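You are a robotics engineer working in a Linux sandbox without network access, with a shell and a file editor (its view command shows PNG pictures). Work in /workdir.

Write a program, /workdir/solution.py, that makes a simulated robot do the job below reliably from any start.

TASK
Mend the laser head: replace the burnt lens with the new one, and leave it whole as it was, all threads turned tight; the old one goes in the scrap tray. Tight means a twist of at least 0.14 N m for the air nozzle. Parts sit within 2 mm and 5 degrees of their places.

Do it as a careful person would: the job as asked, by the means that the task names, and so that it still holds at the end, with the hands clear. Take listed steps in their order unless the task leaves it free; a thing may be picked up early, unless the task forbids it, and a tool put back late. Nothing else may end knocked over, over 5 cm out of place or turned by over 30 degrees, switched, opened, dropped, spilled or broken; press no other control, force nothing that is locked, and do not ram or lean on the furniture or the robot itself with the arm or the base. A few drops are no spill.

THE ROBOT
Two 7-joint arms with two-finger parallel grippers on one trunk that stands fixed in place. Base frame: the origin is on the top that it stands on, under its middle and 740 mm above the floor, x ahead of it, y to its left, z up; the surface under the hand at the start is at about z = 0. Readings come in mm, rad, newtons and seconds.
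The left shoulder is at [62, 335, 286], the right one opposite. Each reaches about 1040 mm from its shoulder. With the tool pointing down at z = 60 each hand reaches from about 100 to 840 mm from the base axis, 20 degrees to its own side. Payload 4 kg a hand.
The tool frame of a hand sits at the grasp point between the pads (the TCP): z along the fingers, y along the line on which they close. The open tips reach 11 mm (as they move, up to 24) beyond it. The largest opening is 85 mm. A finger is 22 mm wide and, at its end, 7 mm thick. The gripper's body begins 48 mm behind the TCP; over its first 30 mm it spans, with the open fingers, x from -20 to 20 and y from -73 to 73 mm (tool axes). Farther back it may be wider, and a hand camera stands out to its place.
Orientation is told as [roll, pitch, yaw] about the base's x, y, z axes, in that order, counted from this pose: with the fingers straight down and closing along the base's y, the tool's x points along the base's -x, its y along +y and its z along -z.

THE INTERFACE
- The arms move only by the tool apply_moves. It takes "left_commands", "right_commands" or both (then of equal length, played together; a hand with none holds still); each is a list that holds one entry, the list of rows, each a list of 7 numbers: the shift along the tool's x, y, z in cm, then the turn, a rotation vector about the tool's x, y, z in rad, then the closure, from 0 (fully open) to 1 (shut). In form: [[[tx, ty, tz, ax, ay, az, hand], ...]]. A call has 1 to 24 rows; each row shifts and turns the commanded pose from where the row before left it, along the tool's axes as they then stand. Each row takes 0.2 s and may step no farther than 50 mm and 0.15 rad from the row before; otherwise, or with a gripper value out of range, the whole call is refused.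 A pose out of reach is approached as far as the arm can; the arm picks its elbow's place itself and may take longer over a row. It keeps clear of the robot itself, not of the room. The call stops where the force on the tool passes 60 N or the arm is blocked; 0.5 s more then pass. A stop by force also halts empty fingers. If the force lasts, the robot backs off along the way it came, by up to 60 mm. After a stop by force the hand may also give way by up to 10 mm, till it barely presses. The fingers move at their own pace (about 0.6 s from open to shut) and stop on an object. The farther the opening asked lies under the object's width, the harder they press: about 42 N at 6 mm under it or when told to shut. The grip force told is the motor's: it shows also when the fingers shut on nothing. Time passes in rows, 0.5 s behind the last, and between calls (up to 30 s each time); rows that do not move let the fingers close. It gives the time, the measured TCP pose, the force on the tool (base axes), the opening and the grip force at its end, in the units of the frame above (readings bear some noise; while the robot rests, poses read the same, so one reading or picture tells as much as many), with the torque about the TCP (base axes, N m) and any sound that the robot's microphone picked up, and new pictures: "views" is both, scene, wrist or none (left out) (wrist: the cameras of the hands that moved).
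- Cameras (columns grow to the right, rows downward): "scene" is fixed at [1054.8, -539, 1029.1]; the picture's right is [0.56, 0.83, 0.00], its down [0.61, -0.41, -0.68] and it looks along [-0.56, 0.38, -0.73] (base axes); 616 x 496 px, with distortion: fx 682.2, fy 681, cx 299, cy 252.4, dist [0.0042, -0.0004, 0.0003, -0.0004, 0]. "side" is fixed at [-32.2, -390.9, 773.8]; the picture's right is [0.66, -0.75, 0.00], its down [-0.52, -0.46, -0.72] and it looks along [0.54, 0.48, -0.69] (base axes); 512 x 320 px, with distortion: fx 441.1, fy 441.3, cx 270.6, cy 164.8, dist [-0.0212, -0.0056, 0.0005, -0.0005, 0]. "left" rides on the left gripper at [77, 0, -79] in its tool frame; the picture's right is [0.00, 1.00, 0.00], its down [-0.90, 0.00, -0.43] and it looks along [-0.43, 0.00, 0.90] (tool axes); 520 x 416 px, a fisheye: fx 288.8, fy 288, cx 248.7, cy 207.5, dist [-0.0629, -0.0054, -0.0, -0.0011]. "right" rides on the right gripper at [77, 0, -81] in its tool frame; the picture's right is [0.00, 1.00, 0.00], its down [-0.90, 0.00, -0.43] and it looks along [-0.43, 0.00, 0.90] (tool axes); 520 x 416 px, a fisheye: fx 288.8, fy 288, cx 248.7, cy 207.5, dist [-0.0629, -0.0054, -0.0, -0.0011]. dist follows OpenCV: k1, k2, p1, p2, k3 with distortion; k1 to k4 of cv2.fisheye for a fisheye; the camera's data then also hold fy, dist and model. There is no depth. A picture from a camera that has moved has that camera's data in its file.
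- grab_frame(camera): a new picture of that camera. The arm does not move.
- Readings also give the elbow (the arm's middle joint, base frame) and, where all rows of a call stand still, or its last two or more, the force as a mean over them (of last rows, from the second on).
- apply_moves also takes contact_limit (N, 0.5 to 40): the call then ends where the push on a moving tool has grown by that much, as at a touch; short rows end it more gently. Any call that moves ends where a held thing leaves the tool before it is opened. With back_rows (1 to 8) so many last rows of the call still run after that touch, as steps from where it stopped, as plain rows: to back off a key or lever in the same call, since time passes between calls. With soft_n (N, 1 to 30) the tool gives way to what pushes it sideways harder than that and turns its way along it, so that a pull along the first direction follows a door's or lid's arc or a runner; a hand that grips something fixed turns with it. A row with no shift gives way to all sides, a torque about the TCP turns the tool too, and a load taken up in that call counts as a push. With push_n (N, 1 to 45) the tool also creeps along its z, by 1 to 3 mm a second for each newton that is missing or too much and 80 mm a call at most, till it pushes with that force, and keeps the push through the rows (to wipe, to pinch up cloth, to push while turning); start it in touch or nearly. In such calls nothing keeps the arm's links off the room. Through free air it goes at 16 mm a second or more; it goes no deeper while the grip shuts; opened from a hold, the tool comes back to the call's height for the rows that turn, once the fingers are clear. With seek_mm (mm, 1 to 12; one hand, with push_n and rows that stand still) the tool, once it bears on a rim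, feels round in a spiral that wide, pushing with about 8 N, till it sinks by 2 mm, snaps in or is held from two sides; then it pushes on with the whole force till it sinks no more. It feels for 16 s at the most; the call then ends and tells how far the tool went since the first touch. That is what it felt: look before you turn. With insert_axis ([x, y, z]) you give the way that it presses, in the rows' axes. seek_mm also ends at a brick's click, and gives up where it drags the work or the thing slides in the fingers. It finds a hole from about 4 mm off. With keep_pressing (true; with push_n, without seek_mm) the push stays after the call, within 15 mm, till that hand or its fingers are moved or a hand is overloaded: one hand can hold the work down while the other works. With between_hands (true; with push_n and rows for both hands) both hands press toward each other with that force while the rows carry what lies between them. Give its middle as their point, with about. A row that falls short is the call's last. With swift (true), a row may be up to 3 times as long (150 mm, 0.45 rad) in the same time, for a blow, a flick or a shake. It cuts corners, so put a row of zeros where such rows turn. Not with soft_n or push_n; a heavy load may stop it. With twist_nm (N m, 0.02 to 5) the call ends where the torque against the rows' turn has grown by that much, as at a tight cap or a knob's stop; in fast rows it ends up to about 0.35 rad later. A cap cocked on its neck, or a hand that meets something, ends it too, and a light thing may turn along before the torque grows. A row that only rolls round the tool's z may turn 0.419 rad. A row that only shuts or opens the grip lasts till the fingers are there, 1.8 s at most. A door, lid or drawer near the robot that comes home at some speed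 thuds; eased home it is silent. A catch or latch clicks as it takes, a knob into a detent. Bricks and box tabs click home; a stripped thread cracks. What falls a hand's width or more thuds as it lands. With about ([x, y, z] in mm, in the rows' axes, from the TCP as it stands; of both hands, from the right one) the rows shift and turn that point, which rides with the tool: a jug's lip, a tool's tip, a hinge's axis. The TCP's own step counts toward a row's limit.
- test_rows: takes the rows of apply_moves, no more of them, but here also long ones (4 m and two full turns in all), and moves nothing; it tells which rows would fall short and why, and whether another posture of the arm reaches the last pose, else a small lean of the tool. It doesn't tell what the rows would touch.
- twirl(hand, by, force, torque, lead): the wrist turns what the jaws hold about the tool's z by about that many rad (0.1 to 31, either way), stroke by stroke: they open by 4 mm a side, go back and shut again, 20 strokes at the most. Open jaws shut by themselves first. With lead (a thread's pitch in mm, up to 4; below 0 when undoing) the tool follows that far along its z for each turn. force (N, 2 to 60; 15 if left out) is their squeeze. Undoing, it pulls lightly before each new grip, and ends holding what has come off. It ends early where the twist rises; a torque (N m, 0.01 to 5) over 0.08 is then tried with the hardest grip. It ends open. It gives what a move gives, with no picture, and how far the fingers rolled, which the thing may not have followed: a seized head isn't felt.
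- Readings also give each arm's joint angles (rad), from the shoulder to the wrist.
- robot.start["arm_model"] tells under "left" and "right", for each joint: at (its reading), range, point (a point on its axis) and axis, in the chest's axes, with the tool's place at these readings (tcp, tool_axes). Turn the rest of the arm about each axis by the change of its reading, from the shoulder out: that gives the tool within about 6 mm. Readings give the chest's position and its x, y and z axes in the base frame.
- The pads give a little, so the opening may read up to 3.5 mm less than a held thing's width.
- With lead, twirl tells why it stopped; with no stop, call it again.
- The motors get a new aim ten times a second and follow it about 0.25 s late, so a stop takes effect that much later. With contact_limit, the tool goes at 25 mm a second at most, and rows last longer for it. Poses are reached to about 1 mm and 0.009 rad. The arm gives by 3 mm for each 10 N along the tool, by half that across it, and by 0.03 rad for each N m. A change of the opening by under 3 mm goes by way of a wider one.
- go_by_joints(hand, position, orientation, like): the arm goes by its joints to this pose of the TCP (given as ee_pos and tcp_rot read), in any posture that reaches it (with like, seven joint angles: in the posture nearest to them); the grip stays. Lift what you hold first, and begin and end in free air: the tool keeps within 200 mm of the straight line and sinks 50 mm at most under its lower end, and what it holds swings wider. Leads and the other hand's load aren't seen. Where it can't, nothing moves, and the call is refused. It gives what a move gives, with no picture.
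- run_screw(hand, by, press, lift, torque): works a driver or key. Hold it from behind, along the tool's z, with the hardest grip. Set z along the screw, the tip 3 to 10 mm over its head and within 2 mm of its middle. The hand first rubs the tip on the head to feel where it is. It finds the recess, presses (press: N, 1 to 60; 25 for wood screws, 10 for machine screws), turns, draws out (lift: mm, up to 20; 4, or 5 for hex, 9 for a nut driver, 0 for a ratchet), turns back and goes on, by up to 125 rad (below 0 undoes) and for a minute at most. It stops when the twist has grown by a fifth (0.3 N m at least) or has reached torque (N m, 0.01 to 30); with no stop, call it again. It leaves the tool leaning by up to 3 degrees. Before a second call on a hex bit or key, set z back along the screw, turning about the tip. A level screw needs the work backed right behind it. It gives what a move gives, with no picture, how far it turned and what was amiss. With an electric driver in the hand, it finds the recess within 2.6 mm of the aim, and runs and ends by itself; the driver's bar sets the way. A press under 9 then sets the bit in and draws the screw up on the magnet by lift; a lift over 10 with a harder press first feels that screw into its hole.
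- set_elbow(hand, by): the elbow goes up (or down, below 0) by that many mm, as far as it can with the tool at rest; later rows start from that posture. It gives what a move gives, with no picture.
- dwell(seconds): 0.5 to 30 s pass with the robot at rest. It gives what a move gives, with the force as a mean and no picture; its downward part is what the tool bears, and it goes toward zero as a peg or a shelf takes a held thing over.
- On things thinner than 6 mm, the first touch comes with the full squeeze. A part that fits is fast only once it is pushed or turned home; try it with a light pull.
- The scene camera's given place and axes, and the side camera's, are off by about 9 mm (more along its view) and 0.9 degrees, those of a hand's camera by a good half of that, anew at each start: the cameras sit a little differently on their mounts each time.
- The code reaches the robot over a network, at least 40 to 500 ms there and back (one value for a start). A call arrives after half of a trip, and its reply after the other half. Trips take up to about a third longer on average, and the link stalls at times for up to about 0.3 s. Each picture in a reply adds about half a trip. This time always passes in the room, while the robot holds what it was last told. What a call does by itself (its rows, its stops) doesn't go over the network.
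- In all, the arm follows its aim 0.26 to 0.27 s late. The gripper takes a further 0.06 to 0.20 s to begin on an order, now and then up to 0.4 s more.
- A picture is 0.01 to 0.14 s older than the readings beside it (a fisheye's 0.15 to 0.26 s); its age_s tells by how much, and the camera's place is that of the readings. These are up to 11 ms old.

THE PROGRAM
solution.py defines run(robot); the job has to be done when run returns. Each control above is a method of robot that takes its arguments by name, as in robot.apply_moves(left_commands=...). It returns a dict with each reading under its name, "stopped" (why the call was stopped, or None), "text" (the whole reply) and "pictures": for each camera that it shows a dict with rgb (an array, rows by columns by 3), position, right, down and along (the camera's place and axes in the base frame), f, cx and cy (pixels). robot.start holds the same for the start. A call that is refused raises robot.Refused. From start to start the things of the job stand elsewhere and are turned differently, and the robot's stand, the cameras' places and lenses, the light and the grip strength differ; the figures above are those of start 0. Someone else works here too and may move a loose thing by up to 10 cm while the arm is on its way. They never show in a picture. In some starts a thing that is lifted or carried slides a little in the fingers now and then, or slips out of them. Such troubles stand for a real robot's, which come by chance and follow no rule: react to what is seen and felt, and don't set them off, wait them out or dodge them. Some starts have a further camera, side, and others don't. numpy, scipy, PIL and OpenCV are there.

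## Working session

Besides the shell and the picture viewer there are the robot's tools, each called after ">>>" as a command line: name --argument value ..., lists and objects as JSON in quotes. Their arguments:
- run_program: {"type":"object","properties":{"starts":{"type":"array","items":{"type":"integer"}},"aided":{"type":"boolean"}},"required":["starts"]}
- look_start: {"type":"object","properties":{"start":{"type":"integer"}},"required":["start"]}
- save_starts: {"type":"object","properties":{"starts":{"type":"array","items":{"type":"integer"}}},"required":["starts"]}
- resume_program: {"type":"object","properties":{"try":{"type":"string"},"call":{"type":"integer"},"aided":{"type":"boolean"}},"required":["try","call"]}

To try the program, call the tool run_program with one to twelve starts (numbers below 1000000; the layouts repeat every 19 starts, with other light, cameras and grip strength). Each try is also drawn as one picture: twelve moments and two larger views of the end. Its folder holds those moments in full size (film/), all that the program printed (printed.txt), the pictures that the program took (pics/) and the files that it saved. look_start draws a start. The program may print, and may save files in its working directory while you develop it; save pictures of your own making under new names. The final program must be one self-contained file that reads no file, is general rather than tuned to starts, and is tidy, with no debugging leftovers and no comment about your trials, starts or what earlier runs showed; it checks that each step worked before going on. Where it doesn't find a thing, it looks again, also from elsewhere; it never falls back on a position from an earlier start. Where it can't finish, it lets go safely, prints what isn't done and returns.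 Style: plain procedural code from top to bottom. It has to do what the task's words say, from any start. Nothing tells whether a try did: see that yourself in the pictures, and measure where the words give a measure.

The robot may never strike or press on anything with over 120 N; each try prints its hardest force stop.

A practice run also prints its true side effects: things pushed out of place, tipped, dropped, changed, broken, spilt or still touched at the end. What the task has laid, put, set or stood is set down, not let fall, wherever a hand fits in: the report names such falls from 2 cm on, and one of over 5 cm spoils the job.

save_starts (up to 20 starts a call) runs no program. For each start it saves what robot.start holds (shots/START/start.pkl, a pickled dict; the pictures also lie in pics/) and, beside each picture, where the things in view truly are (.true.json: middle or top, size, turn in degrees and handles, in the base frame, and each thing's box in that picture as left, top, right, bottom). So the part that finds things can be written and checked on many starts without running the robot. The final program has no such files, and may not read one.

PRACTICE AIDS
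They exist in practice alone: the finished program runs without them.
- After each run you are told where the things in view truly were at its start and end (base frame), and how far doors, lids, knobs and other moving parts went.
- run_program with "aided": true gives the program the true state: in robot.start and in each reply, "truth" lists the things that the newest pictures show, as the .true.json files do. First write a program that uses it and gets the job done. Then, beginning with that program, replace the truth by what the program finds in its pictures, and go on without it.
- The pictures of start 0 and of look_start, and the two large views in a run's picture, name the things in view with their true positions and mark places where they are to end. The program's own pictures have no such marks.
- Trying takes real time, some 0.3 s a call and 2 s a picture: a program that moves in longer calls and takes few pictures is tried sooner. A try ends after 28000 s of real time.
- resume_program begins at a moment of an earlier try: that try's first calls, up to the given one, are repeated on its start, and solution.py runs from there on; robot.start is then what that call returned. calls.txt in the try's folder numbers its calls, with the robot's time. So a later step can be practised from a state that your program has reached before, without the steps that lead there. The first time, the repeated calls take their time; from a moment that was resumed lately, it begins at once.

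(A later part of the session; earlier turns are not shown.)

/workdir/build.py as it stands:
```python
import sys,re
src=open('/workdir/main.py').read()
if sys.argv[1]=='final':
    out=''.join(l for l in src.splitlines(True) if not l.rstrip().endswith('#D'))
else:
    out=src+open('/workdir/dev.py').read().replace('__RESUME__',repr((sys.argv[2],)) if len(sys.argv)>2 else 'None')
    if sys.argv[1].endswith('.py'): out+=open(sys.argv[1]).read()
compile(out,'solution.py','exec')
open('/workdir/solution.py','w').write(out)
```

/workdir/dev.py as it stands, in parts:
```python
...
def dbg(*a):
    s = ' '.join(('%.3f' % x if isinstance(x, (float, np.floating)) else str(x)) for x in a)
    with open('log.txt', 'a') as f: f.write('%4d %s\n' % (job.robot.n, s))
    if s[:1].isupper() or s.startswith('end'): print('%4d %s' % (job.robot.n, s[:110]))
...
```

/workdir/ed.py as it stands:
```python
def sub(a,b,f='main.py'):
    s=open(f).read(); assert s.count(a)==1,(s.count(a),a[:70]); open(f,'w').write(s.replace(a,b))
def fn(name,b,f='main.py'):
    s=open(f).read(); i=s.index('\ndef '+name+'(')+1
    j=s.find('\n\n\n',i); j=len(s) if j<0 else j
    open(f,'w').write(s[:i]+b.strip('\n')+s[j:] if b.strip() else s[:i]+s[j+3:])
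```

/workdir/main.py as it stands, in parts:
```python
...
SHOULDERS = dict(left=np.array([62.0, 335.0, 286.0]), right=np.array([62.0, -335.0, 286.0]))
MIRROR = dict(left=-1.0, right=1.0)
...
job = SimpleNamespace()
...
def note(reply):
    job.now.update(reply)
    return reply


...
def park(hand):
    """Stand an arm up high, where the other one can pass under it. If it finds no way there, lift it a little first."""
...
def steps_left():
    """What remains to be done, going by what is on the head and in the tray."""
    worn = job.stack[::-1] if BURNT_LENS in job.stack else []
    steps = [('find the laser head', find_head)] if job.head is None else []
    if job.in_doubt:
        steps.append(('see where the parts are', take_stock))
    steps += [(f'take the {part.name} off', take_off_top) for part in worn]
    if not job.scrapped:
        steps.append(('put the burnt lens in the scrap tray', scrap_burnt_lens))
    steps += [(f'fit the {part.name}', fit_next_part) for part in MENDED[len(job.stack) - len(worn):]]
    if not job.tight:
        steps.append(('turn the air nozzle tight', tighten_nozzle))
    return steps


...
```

```bash
cd /workdir && awk '$1<=300 || ($1>=352 && $1<=366)' runs/061_start113/trace.txt | cut -c1-420; head -5 runs/061_start113/log.txt
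```

```text
294 go_by  {'hand': 'left', 'position': [430.0538361557143, 268.5742994687852, 876.0], 'orientation': [0.0, 1.14, 2.963036543872324], 'like': [0.1785561097174695, 0.0, 0.0, 0.3, 0.0, 1.7, 0.0]} t 397.0 p [351.2, 206.5, 59.0] r [-0.004, 0.0, -1.572] F [0.3, 0.0, -0.3] Tz -0.04 w 18.9 j7 1.045 el 458.8 stopped (right hand): the held thing left the tool; the commanded pose is now the measured one J [1.5, 1.1, 1.0, 1.2, 
295 apply 1  t 398.0 p [351.3, 206.5, 58.9] r [-0.004, 0.0, -1.572] F [0.1, 0.1, -0.1] Tz 0.0 w 48.1 j7 1.045 el 458.8  J [1.5, 1.1, 1.0, 1.2, -0.9, 1.3, 1.0]
296 apply 4  t 399.5 p [351.4, 206.4, 89.7] r [-0.002, 0.0, -1.572] F [0.1, -0.5, -0.6] Tz 0.0 w 48.1 j7 1.023 el 474.4  J [1.5, 1.1, 1.0, 1.2, -0.9, 1.3, 1.0]
297 test right hand would fall short: row 3, 4 (row 3: the arm would meet the other arm; short by 24.0 mm and 0.0 rad; another posture of the arm reaches the l
298 test right hand would fall short: row 3, 4 (row 3: the arm would meet the other arm; short by 24.0 mm and 0.0 rad; another posture of the arm reaches the l
299 test right hand would fall short: row 3, 4 (row 3: the arm would meet the other arm; short by 24.0 mm and 0.0 rad; another posture of the arm reaches the l
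300 test right hand would fall short: row 3, 4 (row 3: the arm would meet the other arm; short by 24.0 mm and 0.0 rad; another posture of the arm reaches the l
352 test right hand would fall short: row 2, 3 (row 2: the arm would meet the other arm; short by 70.0 mm and 0.0 rad; another posture of the arm reaches the l
353 test right hand would fall short: row 2, 3, 4, 5, 6, 7, 8, 9, 10, 11, 12, 13, 14 (row 2: the arm would meet the other arm; short by 40.0 mm and 0.0 rad; an
354 test right hand would fall short: row 2, 3 (row 2: the arm would meet the other arm; short by 70.0 mm and 0.0 rad; another posture of the arm reaches the l
355 test right hand would fall short: row 2, 3, 4, 5, 6, 7, 8, 9, 10, 11, 12, 13, 14, 15 (row 2: the arm would meet the other arm; short by 40.0 mm and 0.0 rad
356 test right hand would fall short: row 2, 3, 4 (row 2: the arm would meet the other arm; short by 34.0 mm and 0.0 rad; another posture of the arm reaches th
357 apply 6  t 410.1 p [352.0, 205.9, 163.2] r [-0.002, 0.0, -1.572] F [0.0, 0.1, -0.2] Tz 0.02 w 48.1 j7 0.977 el 505.2  J [1.5, 1.0, 1.1, 1.1, -0.9, 1.5, 1.0]
358 apply 4  t 411.0 p [352.0, 205.8, 162.4] r [-0.004, 0.0, -1.572] F [0.2, 0.8, -0.5] Tz -0.03 w 48.1 j7 0.977 el 505.2  J [1.5, 1.0, 1.1, 1.1, -0.9, 1.5, 1.0]
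359 apply 4  t 411.8 p [352.0, 205.8, 162.5] r [-0.004, 0.0, -1.572] F [0.1, 0.4, -0.6] Tz 0.02 w 48.1 j7 0.977 el 505.2  J [1.5, 1.0, 1.1, 1.1, -0.9, 1.5, 1.0]
360 set_e  {'hand': 'right', 'by': 150} t 412.9 p [352.0, 206.0, 162.6] r [-0.004, 0.0, -1.572] F [-0.3, -0.9, -0.2] Tz -0.01 w 48.1 j7 0.962 el 509.3  J [1.5, 1.0, 1.1, 1.1, -0.8, 1.5, 1.0]
361 apply 1  t 413.7 p [352.0, 205.9, 162.5] r [-0.004, -0.002, -1.572] F [0.2, -0.5, 0.2] Tz -0.02 w 48.1 j7 0.962 el 509.3  J [1.5, 1.0, 1.1, 1.1, -0.8, 1.5, 1.0]
362 apply 4  t 414.5 p [352.0, 205.9, 162.5] r [-0.004, 0.0, -1.572] F [-1.0, -0.7, -0.1] Tz 0.0 w 48.1 j7 0.962 el 509.3  J [1.5, 1.0, 1.1, 1.1, -0.8, 1.5, 1.0]
363 test right hand would fall short: row 1, 2 (row 1: the arm would meet the other arm; short by 29.0 mm and 0.0 rad; another posture of the arm reaches the l
364 test right hand would fall short: row 1, 2 (row 1: the arm would meet the other arm; short by 29.0 mm and 0.0 rad; another posture of the arm reaches the l
365 test right hand would fall short: row 1, 2 (row 1: the arm would meet the other arm; short by 29.0 mm and 0.0 rad; another posture of the arm reaches the l
366 test right hand would fall short: row 1, 2 (row 1: the arm would meet the other arm; short by 29.0 mm and 0.0 rad; another posture of the arm reaches the l
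 294 park left [367.3, 279.9, 449.8] [65.0, 334.3, 705.7] stopped (right hand): the held thing left the tool; the commanded pose is now the measured one
 294 == see where the parts are t 397.000 real 0
 356 STRAIGHTEN [1.504, 1.089, 1.045, 1.169, -0.908, 1.342, 1.023]
 360 == see where the parts are t 412.900 real 40
 422 STRAIGHTEN [1.484, 0.997, 1.056, 1.073, -0.826, 1.47, 0.962]
```

View /workdir/runs/061_start113/film.png

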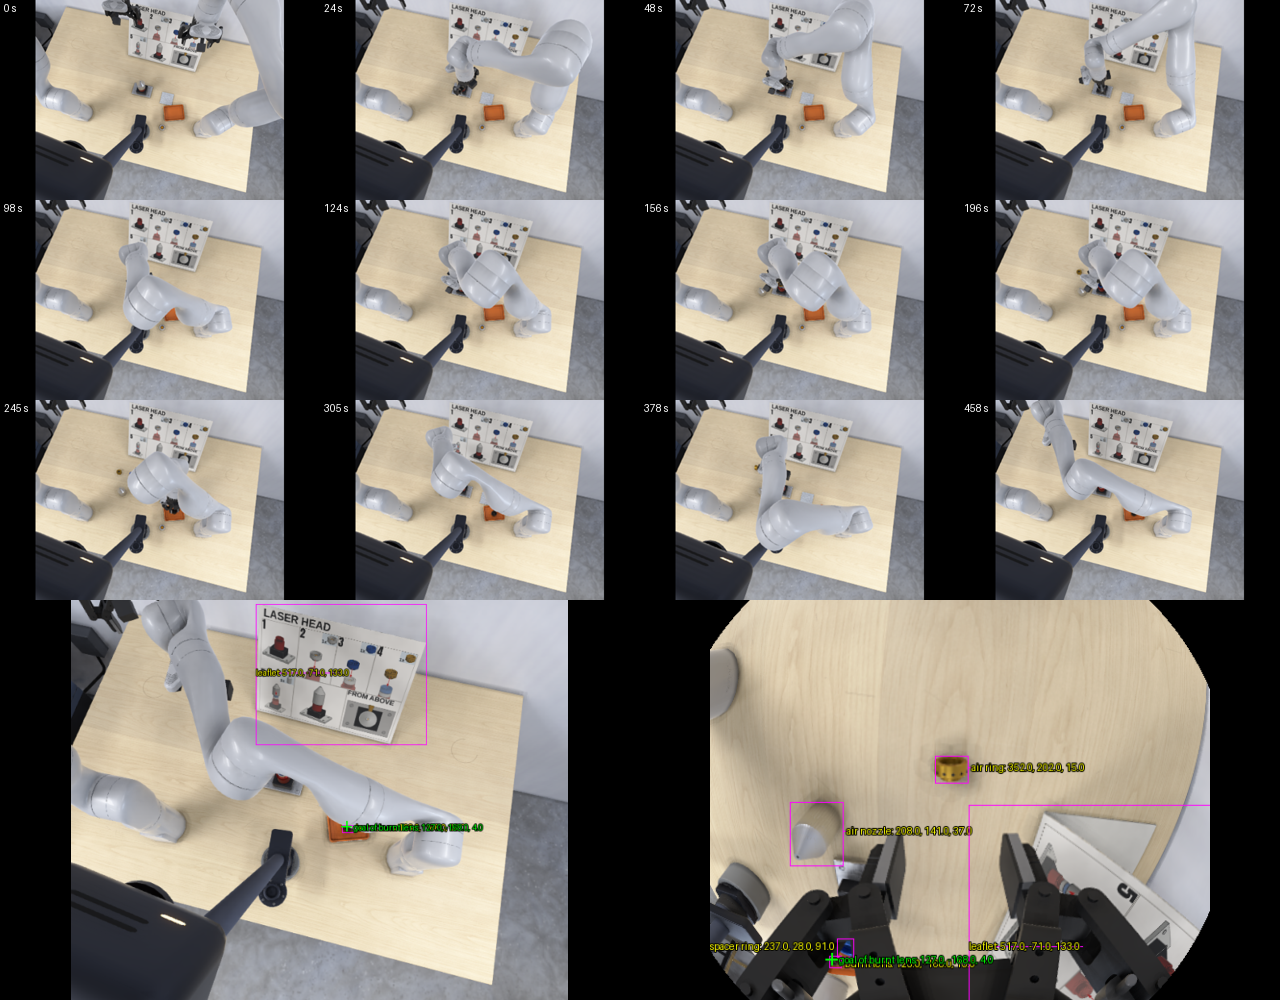

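```bash
cd /workdir && cat > p4.py <<'EOF'
from ed import *
fn('park', '''def park(hand):
    """Stand an arm up high, where the other one can pass under it. If it does not get there, lift it and try again."""
    offset, side = job.now[f'{hand}_ee_pos'] - SHOULDERS[hand], MIRROR[hand]
    bearing = side * min(side * float(np.arctan2(offset[1], offset[0])), 0.35)
    position = SHOULDERS[hand] + [374 * np.cos(bearing), 374 * np.sin(bearing), 590]
    for _ in range(3):
        with suppress(job.robot.Refused):
            note(job.robot.go_by_joints(hand=hand, position=position.tolist(), orientation=[0.0, 1.14, bearing + np.pi],
                                        like=[side * bearing, 0.0, 0.0, 0.3, 0.0, 1.7, 0.0]))
            dbg('park', hand, job.now[f'{hand}_ee_pos'], job.now[f'{hand}_elbow'], job.now['stopped'])  #D
        if np.linalg.norm(job.now[f'{hand}_ee_pos'] - position) < 50:
            return
        dbg('PARK SHORT')  #D
        note(job.robot.apply_moves(**{f'{hand}_commands': [[[0.0, 0.0, -2.0, 0.0, 0.0, 0.0, 0.0]] * 4]}))
''')
EOF
python p4.py; awk 'length>120 && !/#D$/' main.py; python build.py dev /workdir/runs/054_start113/state_293.pkl
```

```text
(no output)
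```

>>> resume_program --try "054_start113" --call 293

```text
start 113: the program ran to its end; ended at 633 s after 164 calls; force stops 0; side effects: none; picture: runs/062_start113/film.png
truly, at the start (base frame, mm): new lens middle [37.0, -113.0, 9.0], turned 157.0 degrees; air nozzle middle [237.0, 28.0, 102.0], turned -96.0 degrees; head scrap top [127.0, -168.0, 4.0], turned -77.0 degrees; leaflet middle [517.0, -71.0, 133.0], turned -98.0 degrees; scrap tray middle [127.0, -168.0, 11.0], turned -77.0 degrees
truly, at the end (base frame, mm): new lens middle [237.0, 29.0, 79.0], turned 156.0 degrees; spacer ring middle [237.0, 28.0, 91.0], turned -86.0 degrees; air nozzle middle [237.0, 28.0, 102.0], turned -72.0 degrees; burnt lens middle [123.0, -168.0, 13.0], turned 123.0 degrees; head scrap top [127.0, -168.0, 4.0], turned -77.0 degrees; scrap tray middle [127.0, -168.0, 11.0], turned -77.0 degrees; leaflet middle [517.0, -71.0, 133.0], turned -98.0 degrees
 294 PARK SHORT
 302 ON HEAD air ring [243.86  22.46 115.     0.     0.  ] 6.088 0.180
 306 ON HEAD spacer [237.09  27.72 103.     0.     0.  ] 5.888 0.978
 340 ON HEAD spacer [236.86  27.96 103.     0.     0.  ] 6.114 0.955
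The laser head is mended.
 457 end t 632.900 real 175
```

```bash
cd /workdir && cp main.py main_v9.py && python build.py dev && cat summ.py
```

```text
import sys,glob,re
for d in sorted(glob.glob('runs/%s_*'%sys.argv[1])):
    try: L=open(d+'/log.txt').read().split('\n')
    except: continue
    T=open(d+'/trace.txt').read().split('\n')
    F=[(max(map(abs,eval(g[1]))),l.split()[0]) for l in T if (g:=re.search(r' F (\[.*?\])',l))]
    el=min(float(g[1]) for l in T if (g:=re.search(r' el (\S+)',l)))
    print(d[5:],'maxF',max(F),'elbow',el,'steps',sum('==' in l for l in L),[l.split('undone')[1] for l in L if ' undone ' in l], [l[5:] for l in L if l[5:8]=='end'])
```

>>> run_program --starts '[125,126,127,128,129,130,131,132,133,134,135,136]'

```text
start 125: the program ran to its end; ended at 568 s after 332 calls; force stops 0; side effects: none; picture: runs/063_start125/film.png
truly, at the start (base frame, mm): new lens middle [606.0, -51.0, 11.0], turned -56.0 degrees; air nozzle middle [472.0, -63.0, 102.0], turned -6.0 degrees; head scrap top [742.0, -116.0, 4.0], turned -6.0 degrees; leaflet middle [417.0, 188.0, 133.0], turned -14.0 degrees; scrap tray middle [742.0, -116.0, 11.0], turned -6.0 degrees
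truly, at the end (base frame, mm): new lens middle [471.0, -62.0, 79.0], turned -58.0 degrees; air nozzle middle [472.0, -63.0, 102.0], turned -6.0 degrees; burnt lens middle [744.0, -115.0, 13.0], turned 14.0 degrees; head scrap top [742.0, -116.0, 4.0], turned -6.0 degrees; leaflet middle [417.0, 188.0, 133.0], turned -14.0 degrees; scrap tray middle [742.0, -116.0, 11.0], turned -6.0 degrees
 173 SLID new lens [2.56 0.   0.  ] 0.412 7.160 [ 0.   0.  14.6] [ 0.  0. -1.]
The laser head is mended.
 332 end t 567.800 real 483

start 126: the program ran to its end; ended at 546 s after 343 calls; force stops 0; side effects: none; picture: runs/063_start126/film.png
truly, at the start (base frame, mm): new lens middle [497.0, -17.0, 9.0], turned 126.0 degrees; air nozzle middle [572.0, -63.0, 102.0], turned -6.0 degrees; head scrap top [842.0, -117.0, 4.0], turned -6.0 degrees; leaflet middle [624.0, 182.0, 133.0], turned -16.0 degrees
truly, at the end (base frame, mm): new lens middle [571.0, -63.0, 79.0], turned 127.0 degrees; air nozzle middle [572.0, -63.0, 102.0], turned -84.0 degrees; burnt lens middle [850.0, -114.0, 13.0], turned 23.0 degrees; head scrap top [843.0, -117.0, 4.0], turned -6.0 degrees; leaflet middle [624.0, 182.0, 133.0], turned -16.0 degrees; scrap tray middle [843.0, -117.0, 11.0], turned -6.0 degrees
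The laser head is mended.
 343 end t 546.100 real 484

start 127: the program ran to its end; ended at 512 s after 312 calls; force stops 0; side effects: none; picture: runs/063_start127/film.png
truly, at the start (base frame, mm): new lens middle [643.0, -20.0, 9.0], turned 80.0 degrees; air nozzle middle [472.0, -63.0, 102.0], turned -6.0 degrees; head scrap top [742.0, -117.0, 4.0], turned -6.0 degrees; leaflet middle [535.0, 135.0, 133.0], turned -6.0 degrees
truly, at the end (base frame, mm): new lens middle [471.0, -63.0, 79.0], turned 82.0 degrees; air nozzle middle [472.0, -63.0, 102.0], turned -117.0 degrees; burnt lens middle [743.0, -114.0, 13.0], turned 93.0 degrees; head scrap top [742.0, -117.0, 4.0], turned -6.0 degrees; leaflet middle [535.0, 135.0, 133.0], turned -6.0 degrees; scrap tray middle [742.0, -117.0, 11.0], turned -6.0 degrees
The laser head is mended.
 312 end t 511.700 real 424

start 128: the program ran to its end; ended at 537 s after 315 calls; force stops 0; side effects: none; picture: runs/063_start128/film.png
truly, at the start (base frame, mm): new lens middle [222.0, 137.0, 9.0], turned -59.0 degrees; air nozzle middle [337.0, 178.0, 102.0], turned -96.0 degrees; head scrap top [284.0, -56.0, 4.0], turned -23.0 degrees; leaflet middle [578.0, 244.0, 133.0], turned -108.0 degrees; scrap tray middle [284.0, -56.0, 11.0], turned -23.0 degrees
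truly, at the end (base frame, mm): new lens middle [337.0, 178.0, 79.0], turned -60.0 degrees; air nozzle middle [337.0, 178.0, 102.0], turned -72.0 degrees; burnt lens middle [283.0, -56.0, 13.0], turned -165.0 degrees; head scrap top [284.0, -55.0, 4.0], turned -23.0 degrees; leaflet middle [578.0, 244.0, 133.0], turned -108.0 degrees; scrap tray middle [284.0, -55.0, 11.0], turned -23.0 degrees
The laser head is mended.
 315 end t 536.500 real 426

start 129: the program ran to its end; ended at 1303 s after 738 calls; force stops 0; side effects: head spacer on the floor; picture: runs/063_start129/film.png
truly, at the start (base frame, mm): new lens middle [587.0, -162.0, 9.0], turned -5.0 degrees; air nozzle middle [472.0, -63.0, 102.0], turned -6.0 degrees; head scrap top [742.0, -116.0, 4.0], turned -6.0 degrees; leaflet middle [407.0, 157.0, 133.0], turned -21.0 degrees; scrap tray middle [742.0, -116.0, 11.0], turned -6.0 degrees
truly, at the end (base frame, mm): new lens middle [472.0, -62.0, 79.0], turned -54.0 degrees; air ring middle [366.0, -104.0, 9.0], turned -6.0 degrees; air nozzle middle [451.0, -160.0, 21.0], turned -165.0 degrees; burnt lens middle [745.0, -115.0, 13.0], turned 83.0 degrees; head scrap top [742.0, -116.0, 4.0], turned -6.0 degrees
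  83 SLID air nozzle [ 7.37 -3.24  0.  ] -0.156 13.009 [  0.67   0.17 -20.49] [ 0.01 -0.01 -1.  ]
  88 SOUND ['heard: thud']
  88 STOP stopped in row 22 (right hand): the held thing left the tool; the commanded pose is now the measured one
  88 SLIPPED air nozzle [ 492.3 -173.9  177.4] 35.500
  88 MISHAP take the air nozzle off
  94 ON HEAD air nozzle [470.07 -48.6  160.     0.     0.  ] 7.894 0.653
  98 ON HEAD air ring [470.99 -62.92 115.     0.     0.  ] 6.431 0.955
 225 SOUND ['heard: thud']
 225 STOP stopped in row 9 (right hand): the held thing left the tool; the commanded pose is now the measured one
 225 SLIPPED spacer [472.8 -64.2 141.7] 20.500
 225 MISHAP fit the spacer
 227 SOUND ['heard: thud, thud']
 231 ON HEAD spacer None 0.000 0.000
 235 ON HEAD new lens [471.55 -62.62  91.     0.     0.  ] 7.846 0.935
A try to fit the spacer failed: the spacer was not found.
 440 ON HEAD new lens [471.61 -62.56  91.     0.     0.  ] 7.634 0.932
A try to fit the spacer failed: the spacer was not found.
 533 ON HEAD new lens [471.49 -62.79  91.     0.     0.  ] 7.908 0.957
A try to fit the spacer failed: the spacer was not found.
 626 ON HEAD new lens [471.41 -62.38  91.     0.     0.  ] 7.717 0.919
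A try to fit the spacer failed: the spacer was not found.
Not done: see where the parts are; fit the spacer; fit the air ring; fit the air nozzle; turn the air nozzle tight.
 738 end t 1302.500 real 1152

start 130: the program ran to its end; ended at 570 s after 327 calls; force stops 0; side effects: none; picture: runs/063_start130/film.png
truly, at the start (base frame, mm): new lens middle [575.0, 48.0, 9.0], turned -58.0 degrees; air nozzle middle [472.0, -63.0, 102.0], turned -6.0 degrees; head scrap top [703.0, -64.0, 4.0], turned 102.0 degrees; leaflet middle [518.0, 191.0, 133.0], turned 3.0 degrees
truly, at the end (base frame, mm): new lens middle [472.0, -63.0, 79.0], turned -57.0 degrees; air nozzle middle [472.0, -63.0, 102.0], turned -2.0 degrees; burnt lens middle [705.0, -63.0, 13.0], turned -45.0 degrees; head scrap top [703.0, -64.0, 4.0], turned 102.0 degrees; leaflet middle [518.0, 191.0, 133.0], turned 3.0 degrees; scrap tray middle [703.0, -64.0, 11.0], turned 102.0 degrees
The laser head is mended.
 327 end t 570.000 real 472

start 131: the program ran to its end; ended at 448 s after 300 calls; force stops 0; side effects: none; picture: runs/063_start131/film.png
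truly, at the start (base frame, mm): new lens middle [148.0, 70.0, 9.0], turned -153.0 degrees; air nozzle middle [287.0, 178.0, 102.0], turned -96.0 degrees; head scrap top [223.0, -57.0, 4.0], turned 175.0 degrees; leaflet middle [481.0, 200.0, 133.0], turned -84.0 degrees; scrap tray middle [223.0, -57.0, 11.0], turned 175.0 degrees
truly, at the end (base frame, mm): new lens middle [288.0, 178.0, 79.0], turned -153.0 degrees; air nozzle middle [287.0, 178.0, 102.0], turned -121.0 degrees; burnt lens middle [223.0, -57.0, 13.0], turned -145.0 degrees; head scrap top [223.0, -57.0, 4.0], turned 175.0 degrees; leaflet middle [481.0, 200.0, 133.0], turned -84.0 degrees; scrap tray middle [223.0, -57.0, 11.0], turned 175.0 degrees
The laser head is mended.
 300 end t 448.000 real 394

start 132: the program ran to its end; ended at 513 s after 337 calls; force stops 0; side effects: none; picture: runs/063_start132/film.png
truly, at the start (base frame, mm): new lens middle [37.0, -113.0, 9.0], turned 157.0 degrees; air nozzle middle [237.0, 28.0, 102.0], turned -96.0 degrees; head scrap top [127.0, -168.0, 4.0], turned -77.0 degrees; leaflet middle [517.0, -71.0, 133.0], turned -98.0 degrees
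truly, at the end (base frame, mm): new lens middle [236.0, 28.0, 79.0], turned 158.0 degrees; air nozzle middle [237.0, 28.0, 102.0], turned -128.0 degrees; burnt lens middle [121.0, -170.0, 13.0], turned -147.0 degrees; head scrap top [127.0, -168.0, 4.0], turned -77.0 degrees; scrap tray middle [127.0, -168.0, 11.0], turned -77.0 degrees; leaflet middle [517.0, -71.0, 133.0], turned -98.0 degrees
The laser head is mended.
 337 end t 513.300 real 459

start 133: the program ran to its end; ended at 528 s after 309 calls; force stops 0; side effects: none; picture: runs/063_start133/film.png
truly, at the start (base frame, mm): new lens middle [492.0, 23.0, 9.0], turned 71.0 degrees; air nozzle middle [322.0, -13.0, 102.0], turned -6.0 degrees; head scrap top [592.0, -67.0, 4.0], turned -6.0 degrees; leaflet middle [335.0, 197.0, 133.0], turned -2.0 degrees
truly, at the end (base frame, mm): new lens middle [321.0, -13.0, 79.0], turned 72.0 degrees; air nozzle middle [322.0, -13.0, 102.0], turned -39.0 degrees; burnt lens middle [591.0, -67.0, 13.0], turned 34.0 degrees; head scrap top [592.0, -67.0, 4.0], turned -6.0 degrees; leaflet middle [335.0, 197.0, 133.0], turned -2.0 degrees; scrap tray middle [592.0, -67.0, 11.0], turned -6.0 degrees
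The laser head is mended.
 309 end t 528.200 real 439

start 134: the program ran to its end; ended at 471 s after 319 calls; force stops 0; side effects: none; picture: runs/063_start134/film.png
truly, at the start (base frame, mm): new lens middle [341.0, 183.0, 9.0], turned 138.0 degrees; air nozzle middle [237.0, 228.0, 102.0], turned -96.0 degrees; head scrap top [183.0, -42.0, 4.0], turned -96.0 degrees; leaflet middle [521.0, 139.0, 133.0], turned -97.0 degrees; scrap tray middle [183.0, -42.0, 11.0], turned -96.0 degrees
truly, at the end (base frame, mm): new lens middle [237.0, 228.0, 79.0], turned 143.0 degrees; air nozzle middle [237.0, 228.0, 102.0], turned -34.0 degrees; burnt lens middle [183.0, -48.0, 13.0], turned -134.0 degrees; head scrap top [183.0, -42.0, 4.0], turned -96.0 degrees; leaflet middle [521.0, 139.0, 133.0], turned -97.0 degrees; scrap tray middle [183.0, -42.0, 11.0], turned -96.0 degrees
The laser head is mended.
 319 end t 470.800 real 409

start 135: the program ran to its end; ended at 584 s after 339 calls; force stops 0; side effects: none; picture: runs/063_start135/film.png
truly, at the start (base frame, mm): new lens middle [211.0, 145.0, 9.0], turned 141.0 degrees; air nozzle middle [337.0, 178.0, 102.0], turned -96.0 degrees; head scrap top [283.0, -92.0, 4.0], turned -96.0 degrees; scrap tray middle [283.0, -92.0, 11.0], turned -96.0 degrees; leaflet middle [559.0, 246.0, 133.0], turned -112.0 degrees
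truly, at the end (base frame, mm): new lens middle [338.0, 179.0, 79.0], turned 88.0 degrees; air nozzle middle [337.0, 178.0, 102.0], turned -71.0 degrees; burnt lens middle [284.0, -92.0, 13.0], turned 114.0 degrees; head scrap top [283.0, -92.0, 4.0], turned -96.0 degrees; leaflet middle [559.0, 246.0, 133.0], turned -112.0 degrees; scrap tray middle [283.0, -92.0, 11.0], turned -96.0 degrees
The laser head is mended.
 339 end t 584.200 real 459

start 136: the program ran to its end; ended at 595 s after 310 calls; force stops 0; side effects: none; picture: runs/063_start136/film.png
truly, at the start (base frame, mm): new lens middle [350.0, 171.0, 9.0], turned 30.0 degrees; air nozzle middle [287.0, 178.0, 102.0], turned -96.0 degrees; head scrap top [233.0, -92.0, 4.0], turned -96.0 degrees; leaflet middle [499.0, 120.0, 133.0], turned -88.0 degrees; scrap tray middle [233.0, -92.0, 11.0], turned -96.0 degrees
truly, at the end (base frame, mm): new lens middle [287.0, 178.0, 79.0], turned 36.0 degrees; air nozzle middle [287.0, 178.0, 102.0], turned -37.0 degrees; burnt lens middle [233.0, -95.0, 13.0], turned 134.0 degrees; head scrap top [233.0, -92.0, 4.0], turned -96.0 degrees; leaflet middle [499.0, 120.0, 133.0], turned -88.0 degrees; scrap tray middle [233.0, -92.0, 11.0], turned -96.0 degrees
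 235 SEEK air ring [ 0.83 -1.75  0.7 ] [-1.7, 3.7, 5.7]
The laser head is mended.
 310 end t 594.500 real 481
```

```bash
cd /workdir && python summ.py 063 && awk '$1>=205 && $1<=236' runs/063_start129/trace.txt | cut -c1-250; awk '$1>=205 && $1<=250' runs/063_start129/log.txt | cut -c1-170
```

```text
063_start125 maxF (5.1, '295') elbow 440.2 steps 12 [' 0.147'] ['end t 567.800 real 483']
063_start126 maxF (5.6, '67') elbow 408.3 steps 11 [' 0.137'] ['end t 546.100 real 484']
063_start127 maxF (5.7, '282') elbow 414.9 steps 11 [' 0.137'] ['end t 511.700 real 424']
063_start128 maxF (3.8, '300') elbow 442.2 steps 11 [' 0.102'] ['end t 536.500 real 426']
063_start129 maxF (3.7, '62') elbow 442.2 steps 17 [] ['end t 1302.500 real 1152']
063_start130 maxF (7.4, '74') elbow 444.7 steps 11 [' 0.095'] ['end t 570.000 real 472']
063_start131 maxF (5.2, '268') elbow 445.0 steps 11 [' 0.123'] ['end t 448.000 real 394']
063_start132 maxF (3.9, '59') elbow 393.4 steps 11 [' 0.072'] ['end t 513.300 real 459']
063_start133 maxF (4.7, '293') elbow 436.4 steps 11 [' 0.124'] ['end t 528.200 real 439']
063_start134 maxF (7.2, '64') elbow 426.5 steps 11 [' 0.083'] ['end t 470.800 real 409']
063_start135 maxF (4.6, '317') elbow 460.8 steps 11 [' 0.084'] ['end t 584.200 real 459']
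063_start136 maxF (6.0, '56') elbow 470.7 steps 11 [' 0.070'] ['end t 594.500 real 481']
205 pic {}
206 test every row is in reach
207 apply 8  t 350.0 p [268.8, -39.9, 168.7] r [-0.002, 0.003, -3.14] F [-0.5, 0.8, -0.3] Tz 0.02 w 48.0 j7 -0.272 el 645.0  J [1.8, 0.5, 1.3, 2.0, -0.6, 1.0, -0.3]
208 dwell  {'seconds': 0.5} t 351.3 p [269.1, -39.9, 168.6] r [-0.002, 0.003, -3.14] F [-0.8, -0.2, -1.1] Tz -0.02 w 48.0 j7 -0.272 el 645.0  J [1.8, 0.5, 1.3, 2.0, -0.6, 1.0, -0.3]
209 pic {}
210 test every row is in reach
211 apply 1  t 354.8 p [269.1, -39.9, 168.7] r [-0.002, 0.003, -3.14] F [-0.4, 0.2, 0.2] Tz 0.01 w 48.0 j7 -0.272 el 645.0  J [1.8, 0.5, 1.3, 2.0, -0.6, 1.0, -0.3]
212 apply 6  t 357.1 p [338.8, -34.9, 68.5] r [-0.002, -0.003, 2.964] F [0.9, 0.0, 0.1] Tz 0.0 w 48.0 j7 -0.124 el 579.3  J [1.5, 0.8, 1.0, 2.0, -0.9, 0.9, -0.1]
213 dwell  {'seconds': 0.5} t 358.4 p [338.5, -34.7, 68.7] r [-0.002, -0.003, 2.965] F [-0.1, -0.3, -0.3] Tz 0.01 w 48.0 j7 -0.124 el 579.3  J [1.5, 0.8, 1.0, 2.0, -0.9, 0.9, -0.1]
214 pic {}
215 apply 1  t 360.6 p [340.7, -37.5, 68.8] r [-0.002, -0.003, 2.964] F [-0.1, -0.6, -0.7] Tz 0.02 w 48.0 j7 -0.115 el 575.2  J [1.5, 0.8, 1.0, 2.0, -0.9, 0.9, -0.1]
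216 apply 8 {'contact_limit': 6.0} t 363.0 p [339.1, -37.4, 29.8] r [-0.002, -0.003, 2.964] F [-0.3, -0.1, 0.0] Tz 0.0 w 48.0 j7 -0.047 el 555.9  J [1.4, 0.9, 1.0, 2.0, -1.0, 0.8, -0.0]
217 apply 1  t 364.1 p [341.7, -37.1, 32.2] r [-0.002, -0.003, 2.965] F [0.3, -0.4, 0.7] Tz 0.03 w 48.0 j7 -0.051 el 558.5  J [1.4, 0.9, 1.0, 2.0, -1.0, 0.8, -0.1]
218 apply 1  t 365.1 p [339.5, -37.2, 31.0] r [-0.002, -0.003, 2.965] F [-0.3, 0.2, 0.5] Tz 0.01 w 48.0 j7 -0.049 el 558.5  J [1.4, 0.9, 1.0, 2.0, -1.0, 0.8, -0.0]
219 apply 1  t 366.2 p [340.5, -38.4, 31.8] r [-0.002, -0.003, 2.965] F [-0.6, -0.1, -0.2] Tz 0.05 w 48.0 j7 -0.049 el 558.8  J [1.4, 0.9, 1.0, 2.0, -1.0, 0.8, -0.0]
220 apply 1  t 367.3 p [340.4, -36.6, 30.9] r [-0.002, -0.003, 2.965] F [0.1, 0.3, -0.6] Tz -0.04 w 48.0 j7 -0.052 el 557.7  J [1.4, 0.9, 1.0, 2.0, -1.0, 0.8, -0.1]
221 apply 1  t 368.4 p [340.4, -36.6, 32.0] r [-0.002, -0.003, 2.965] F [-0.2, -0.2, 0.2] Tz -0.03 w 48.0 j7 -0.054 el 559.8  J [1.4, 0.9, 1.0, 2.0, -1.0, 0.8, -0.1]
222 apply 1  t 369.6 p [340.4, -36.6, 31.9] r [-0.002, -0.003, 2.965] F [-0.8, 0.1, -0.3] Tz 0.01 w 29.8 j7 -0.054 el 559.8  J [1.4, 0.9, 1.0, 2.0, -1.0, 0.8, -0.1]
223 apply 3  t 371.1 p [340.1, -36.8, 57.1] r [-0.002, -0.003, 2.965] F [0.4, 0.0, -0.7] Tz -0.01 w 29.8 j7 -0.106 el 575.7  J [1.5, 0.8, 1.0, 2.0, -0.9, 0.9, -0.1]
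224 test every row is in reach
225 apply 9  t 374.5 p [472.8, -64.2, 141.7] r [-0.002, -0.003, 2.965] F [-0.1, -0.6, -0.3] Tz 0.0 w 20.5 j7 -0.103 el 574.8 stopped in row 9 (right hand): the held thing left the tool; the commanded pose is now the measured one J [1.2, 0.8, 1.1, 1.6
226 apply 1  t 375.7 p [472.7, -64.2, 141.7] r [-0.002, -0.003, 2.965] F [0.5, -0.1, 0.2] Tz -0.01 w 48.0 j7 -0.103 el 574.7  J [1.2, 0.8, 1.1, 1.6, -0.8, 1.2, -0.1]
227 apply 4  t 377.4 p [473.1, -64.0, 171.7] r [-0.004, -0.002, 2.965] F [0.7, 0.1, -0.4] Tz -0.04 w 48.0 j7 -0.14 el 586.7  J [1.2, 0.8, 1.1, 1.6, -0.7, 1.2, -0.1]
228 test every row is in reach
229 apply 4  t 379.6 p [401.9, -52.0, 209.2] r [0.0, -0.003, 2.964] F [0.6, 0.0, 0.4] Tz -0.04 w 48.0 j7 -0.257 el 619.9  J [1.4, 0.6, 1.2, 1.7, -0.6, 1.3, -0.3]
230 dwell  {'seconds': 0.5} t 380.9 p [402.1, -52.0, 208.9] r [0.002, -0.005, 2.964] F [0.2, -0.3, -0.6] Tz 0.02 w 48.0 j7 -0.255 el 623.5  J [1.4, 0.6, 1.2, 1.7, -0.6, 1.3, -0.3]
231 pic {}
232 test every row is in reach
233 apply 3  t 383.8 p [403.5, -50.2, 196.5] r [0.004, -0.002, 2.969] F [0.0, -0.1, 0.7] Tz 0.0 w 48.0 j7 -0.246 el 620.0  J [1.4, 0.7, 1.2, 1.7, -0.6, 1.2, -0.2]
234 dwell  {'seconds': 0.5} t 385.1 p [403.4, -50.0, 196.9] r [0.004, -0.002, 2.969] F [0.0, 1.1, -0.7] Tz -0.01 w 48.0 j7 -0.246 el 620.0  J [1.4, 0.7, 1.2, 1.7, -0.6, 1.2, -0.2]
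235 pic {}
236 test every row is in reach
 205   is_at new lens [ 0.62 -0.54  0.  ] edge 9.547 colour 1.000
 205 == fit the spacer t 346.200 real 305
 206   pose [269.47 -37.18 170.  ] yaw 3.142 tilt [ 0. -0.] cost 0.001 rank 0 room 60.926
 209   see spacer [339.4  -37.57  17.     0.     0.  ] edge 6.835 match 0.997
 210   pose [339.4  -37.57  33.5 ] yaw 2.967 tilt [ 0. -0.] cost 0.088 rank 0 room 21.477
 214   two views [339.48 -37.28  15.94   0.     0.  ] 7.735 match 0.994 rim 0.574
 222   grip spacer 29.800 19.700 hold [-0.09  0.   14.9 ] -0.003 [-0.8, 0.1, -0.3]
 224   pose [471.72 -62.78 120.4 ] yaw 2.967 tilt [0. 0.] cost 0.121 rank 0 room 36.000
 225 SOUND ['heard: thud']
 225 STOP stopped in row 9 (right hand): the held thing left the tool; the commanded pose is now the measured one
 225 SLIPPED spacer [472.8 -64.2 141.7] 20.500
 225 MISHAP fit the spacer
 225 == see where the parts are t 374.500 real 325
 227 SOUND ['heard: thud, thud']
 228   pose [402.65 -50.6  209.  ] yaw 2.967 tilt [ 0. -0.] cost 0.001 rank 0 room 43.081
 231 ON HEAD spacer None 0.000 0.000
 231   cocked [468.08 -74.76  98.    -0.     1.57] 0.000
 232   pose [402.65 -50.6  197.  ] yaw 2.967 tilt [ 0. -0.] cost 0.002 rank 0 room 43.081
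 235 ON HEAD new lens [471.55 -62.62  91.     0.     0.  ] 7.846 0.935
 236   pose [471.55 -62.62 105.5 ] yaw 2.967 tilt [ 0. -0.] cost 0.001 rank 0 room 36.000
 240   two views [471.56 -62.4   85.84   0.     0.  ] 8.488 match 0.987 rim 0.696
 241   pose [403.73 -51.99 170.  ] yaw 2.967 tilt [ 0. -0.] cost 0.000 rank 0 room 46.648
 244   see spacer None edge 0.000 match 0.000
 244   fallen [ 186.84 -358.69   15.     -0.      1.57] 0.000
 245   pose [399.06 -63.84 280.  ] yaw 2.967 tilt [ 0. -0.] cost 0.000 rank 0 room 53.666
 248   see spacer None edge 0.000 match 0.000
 248   fallen [ 119.38 -433.64   15.     -0.      1.57] 0.000
 249   pose [ 371.06 -115.84  280.  ] yaw 2.967 tilt [ 0. -0.] cost 0.000 rank 0 room 86.163
```

View /workdir/runs/063_start129/film.png

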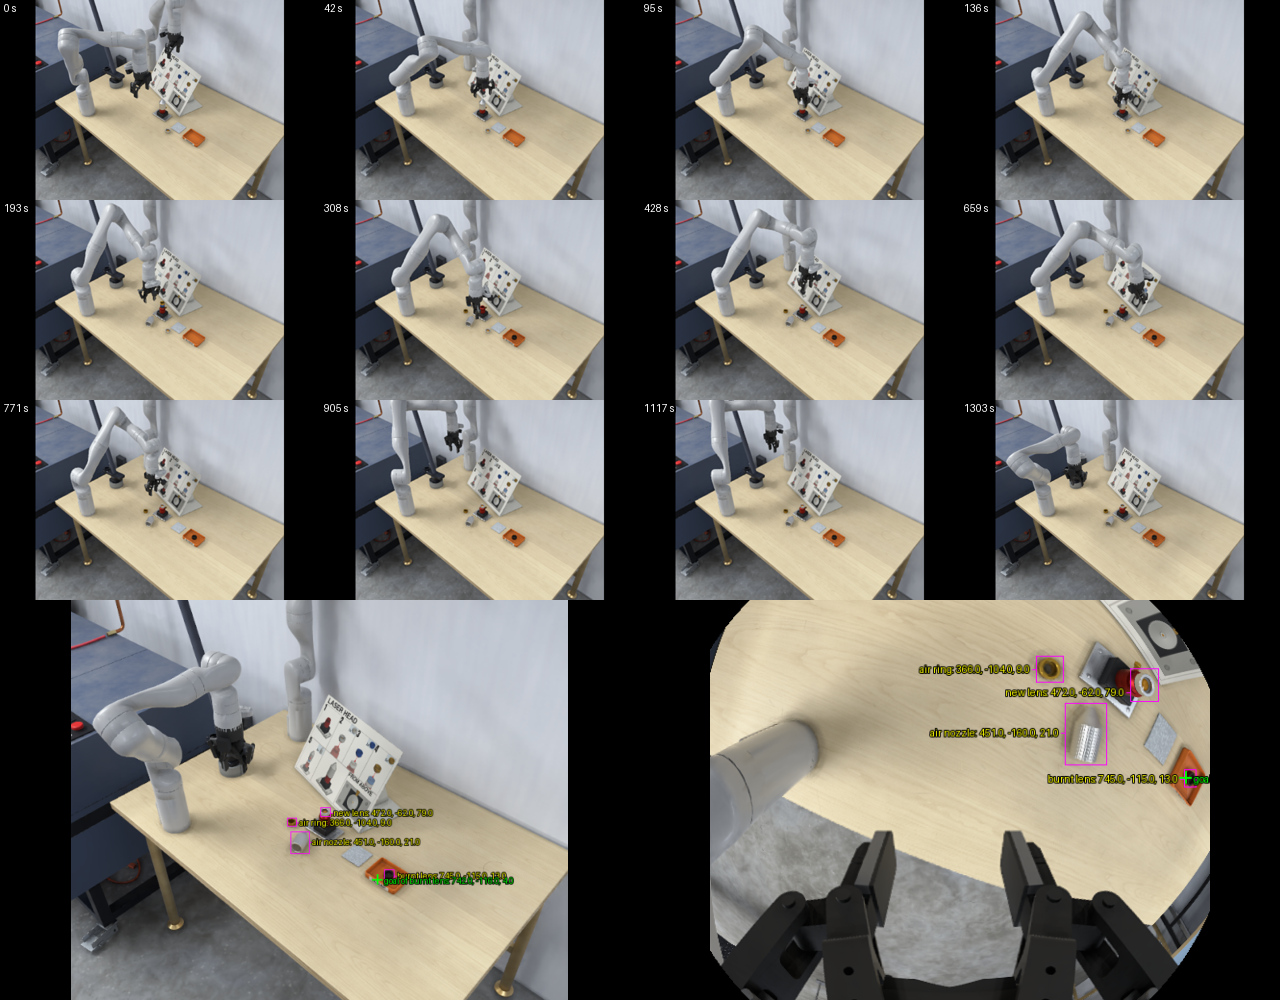

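```bash
cd /workdir && cat > p5.py <<'EOF'
from ed import *
sub("('see where the parts are', take_stock)","('check which parts are on the head', take_stock)")
EOF
python p5.py && cp main.py main_v10.py && python build.py final && cp solution.py final_v2.py && wc -l solution.py && awk 'length>120' solution.py; grep -n -i -E "dbg|#D|open\(|pickle|truth|import " solution.py; python -m pyflakes solution.py 2>&1 | head; python - <<'EOF'
import ast,re
src=open('/workdir/solution.py').read(); t=ast.parse(src)
names=[n.name for n in t.body if isinstance(n,(ast.FunctionDef,ast.ClassDef))]+[x.id for n in t.body if isinstance(n,ast.Assign) for x in n.targets]
print('unused:',[n for n in names if len(re.findall(r'\b'+n+r'\b',src))<2])
for f in t.body:
    if isinstance(f,ast.FunctionDef):
        st={n.id for n in ast.walk(f) if isinstance(n,ast.Name) and isinstance(n.ctx,ast.Store)}|{a.arg for a in f.args.args}
        ld={n.id for n in ast.walk(f) if isinstance(n,ast.Name) and isinstance(n.ctx,ast.Load)}
        if st-ld-{'_'}: print(f.name, st-ld)
EOF
grep -n "^ *#" solution.py
```

```text
1391 solution.py
6:from contextlib import suppress
7:from itertools import product
8:from types import SimpleNamespace
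10:import cv2
11:import numpy as np
12:from scipy import ndimage, optimize
13:from scipy.spatial.transform import Rotation
681:def in_the_open(view, name, points):
733:    match *= in_the_open(view, part.name, points) & (gap(points, job.head) > (60 if part is NOZZLE else 30))
744:                                     lambda points: in_the_open(view, part.name, points) & (gap(points, job.head) > 36))
762:            shown = in_the_open(view, name, points) & (sample(view, view['rgb'], points).max(-1) > 0)
python3.13: No module named pyflakes
unused: ['run']
15:# The laser head, from the table up.
27:# A part is placed by the middle of its top, and depths are counted from there.
28:#   seat: the height of its top when it is set on the head
29:#   pinch, pad: the depth at which it is gripped, and how far beyond the TCP that lies
30:#   rights_itself: the tilt from which it settles upright when let go
31:#   profile: depths and the radii there; barrel: the depths between which it is a plain cylinder
32:#   edges: circles (radius, depth, upward slope of the surface's normal); bore: the radius of a dark hole in the top
33:#   edge, outline: the least strength with which its circles show when it stands, and its outline when it lies
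34:#   marks: rings seen from above (colour, inner radius, outer radius, whether the colour is there)
54:# The robot.
64:# The map of the table.
82:# ---------------------------------------------------------------- geometry
140:# ---------------------------------------------------------------- pictures
296:# ---------------------------------------------------------------- the table and what stands on it
391:# ---------------------------------------------------------------- moving the arm
619:# ---------------------------------------------------------------- looking
812:# ---------------------------------------------------------------- handling parts
1086:# ---------------------------------------------------------------- the thread
1165:# ---------------------------------------------------------------- the steps
```

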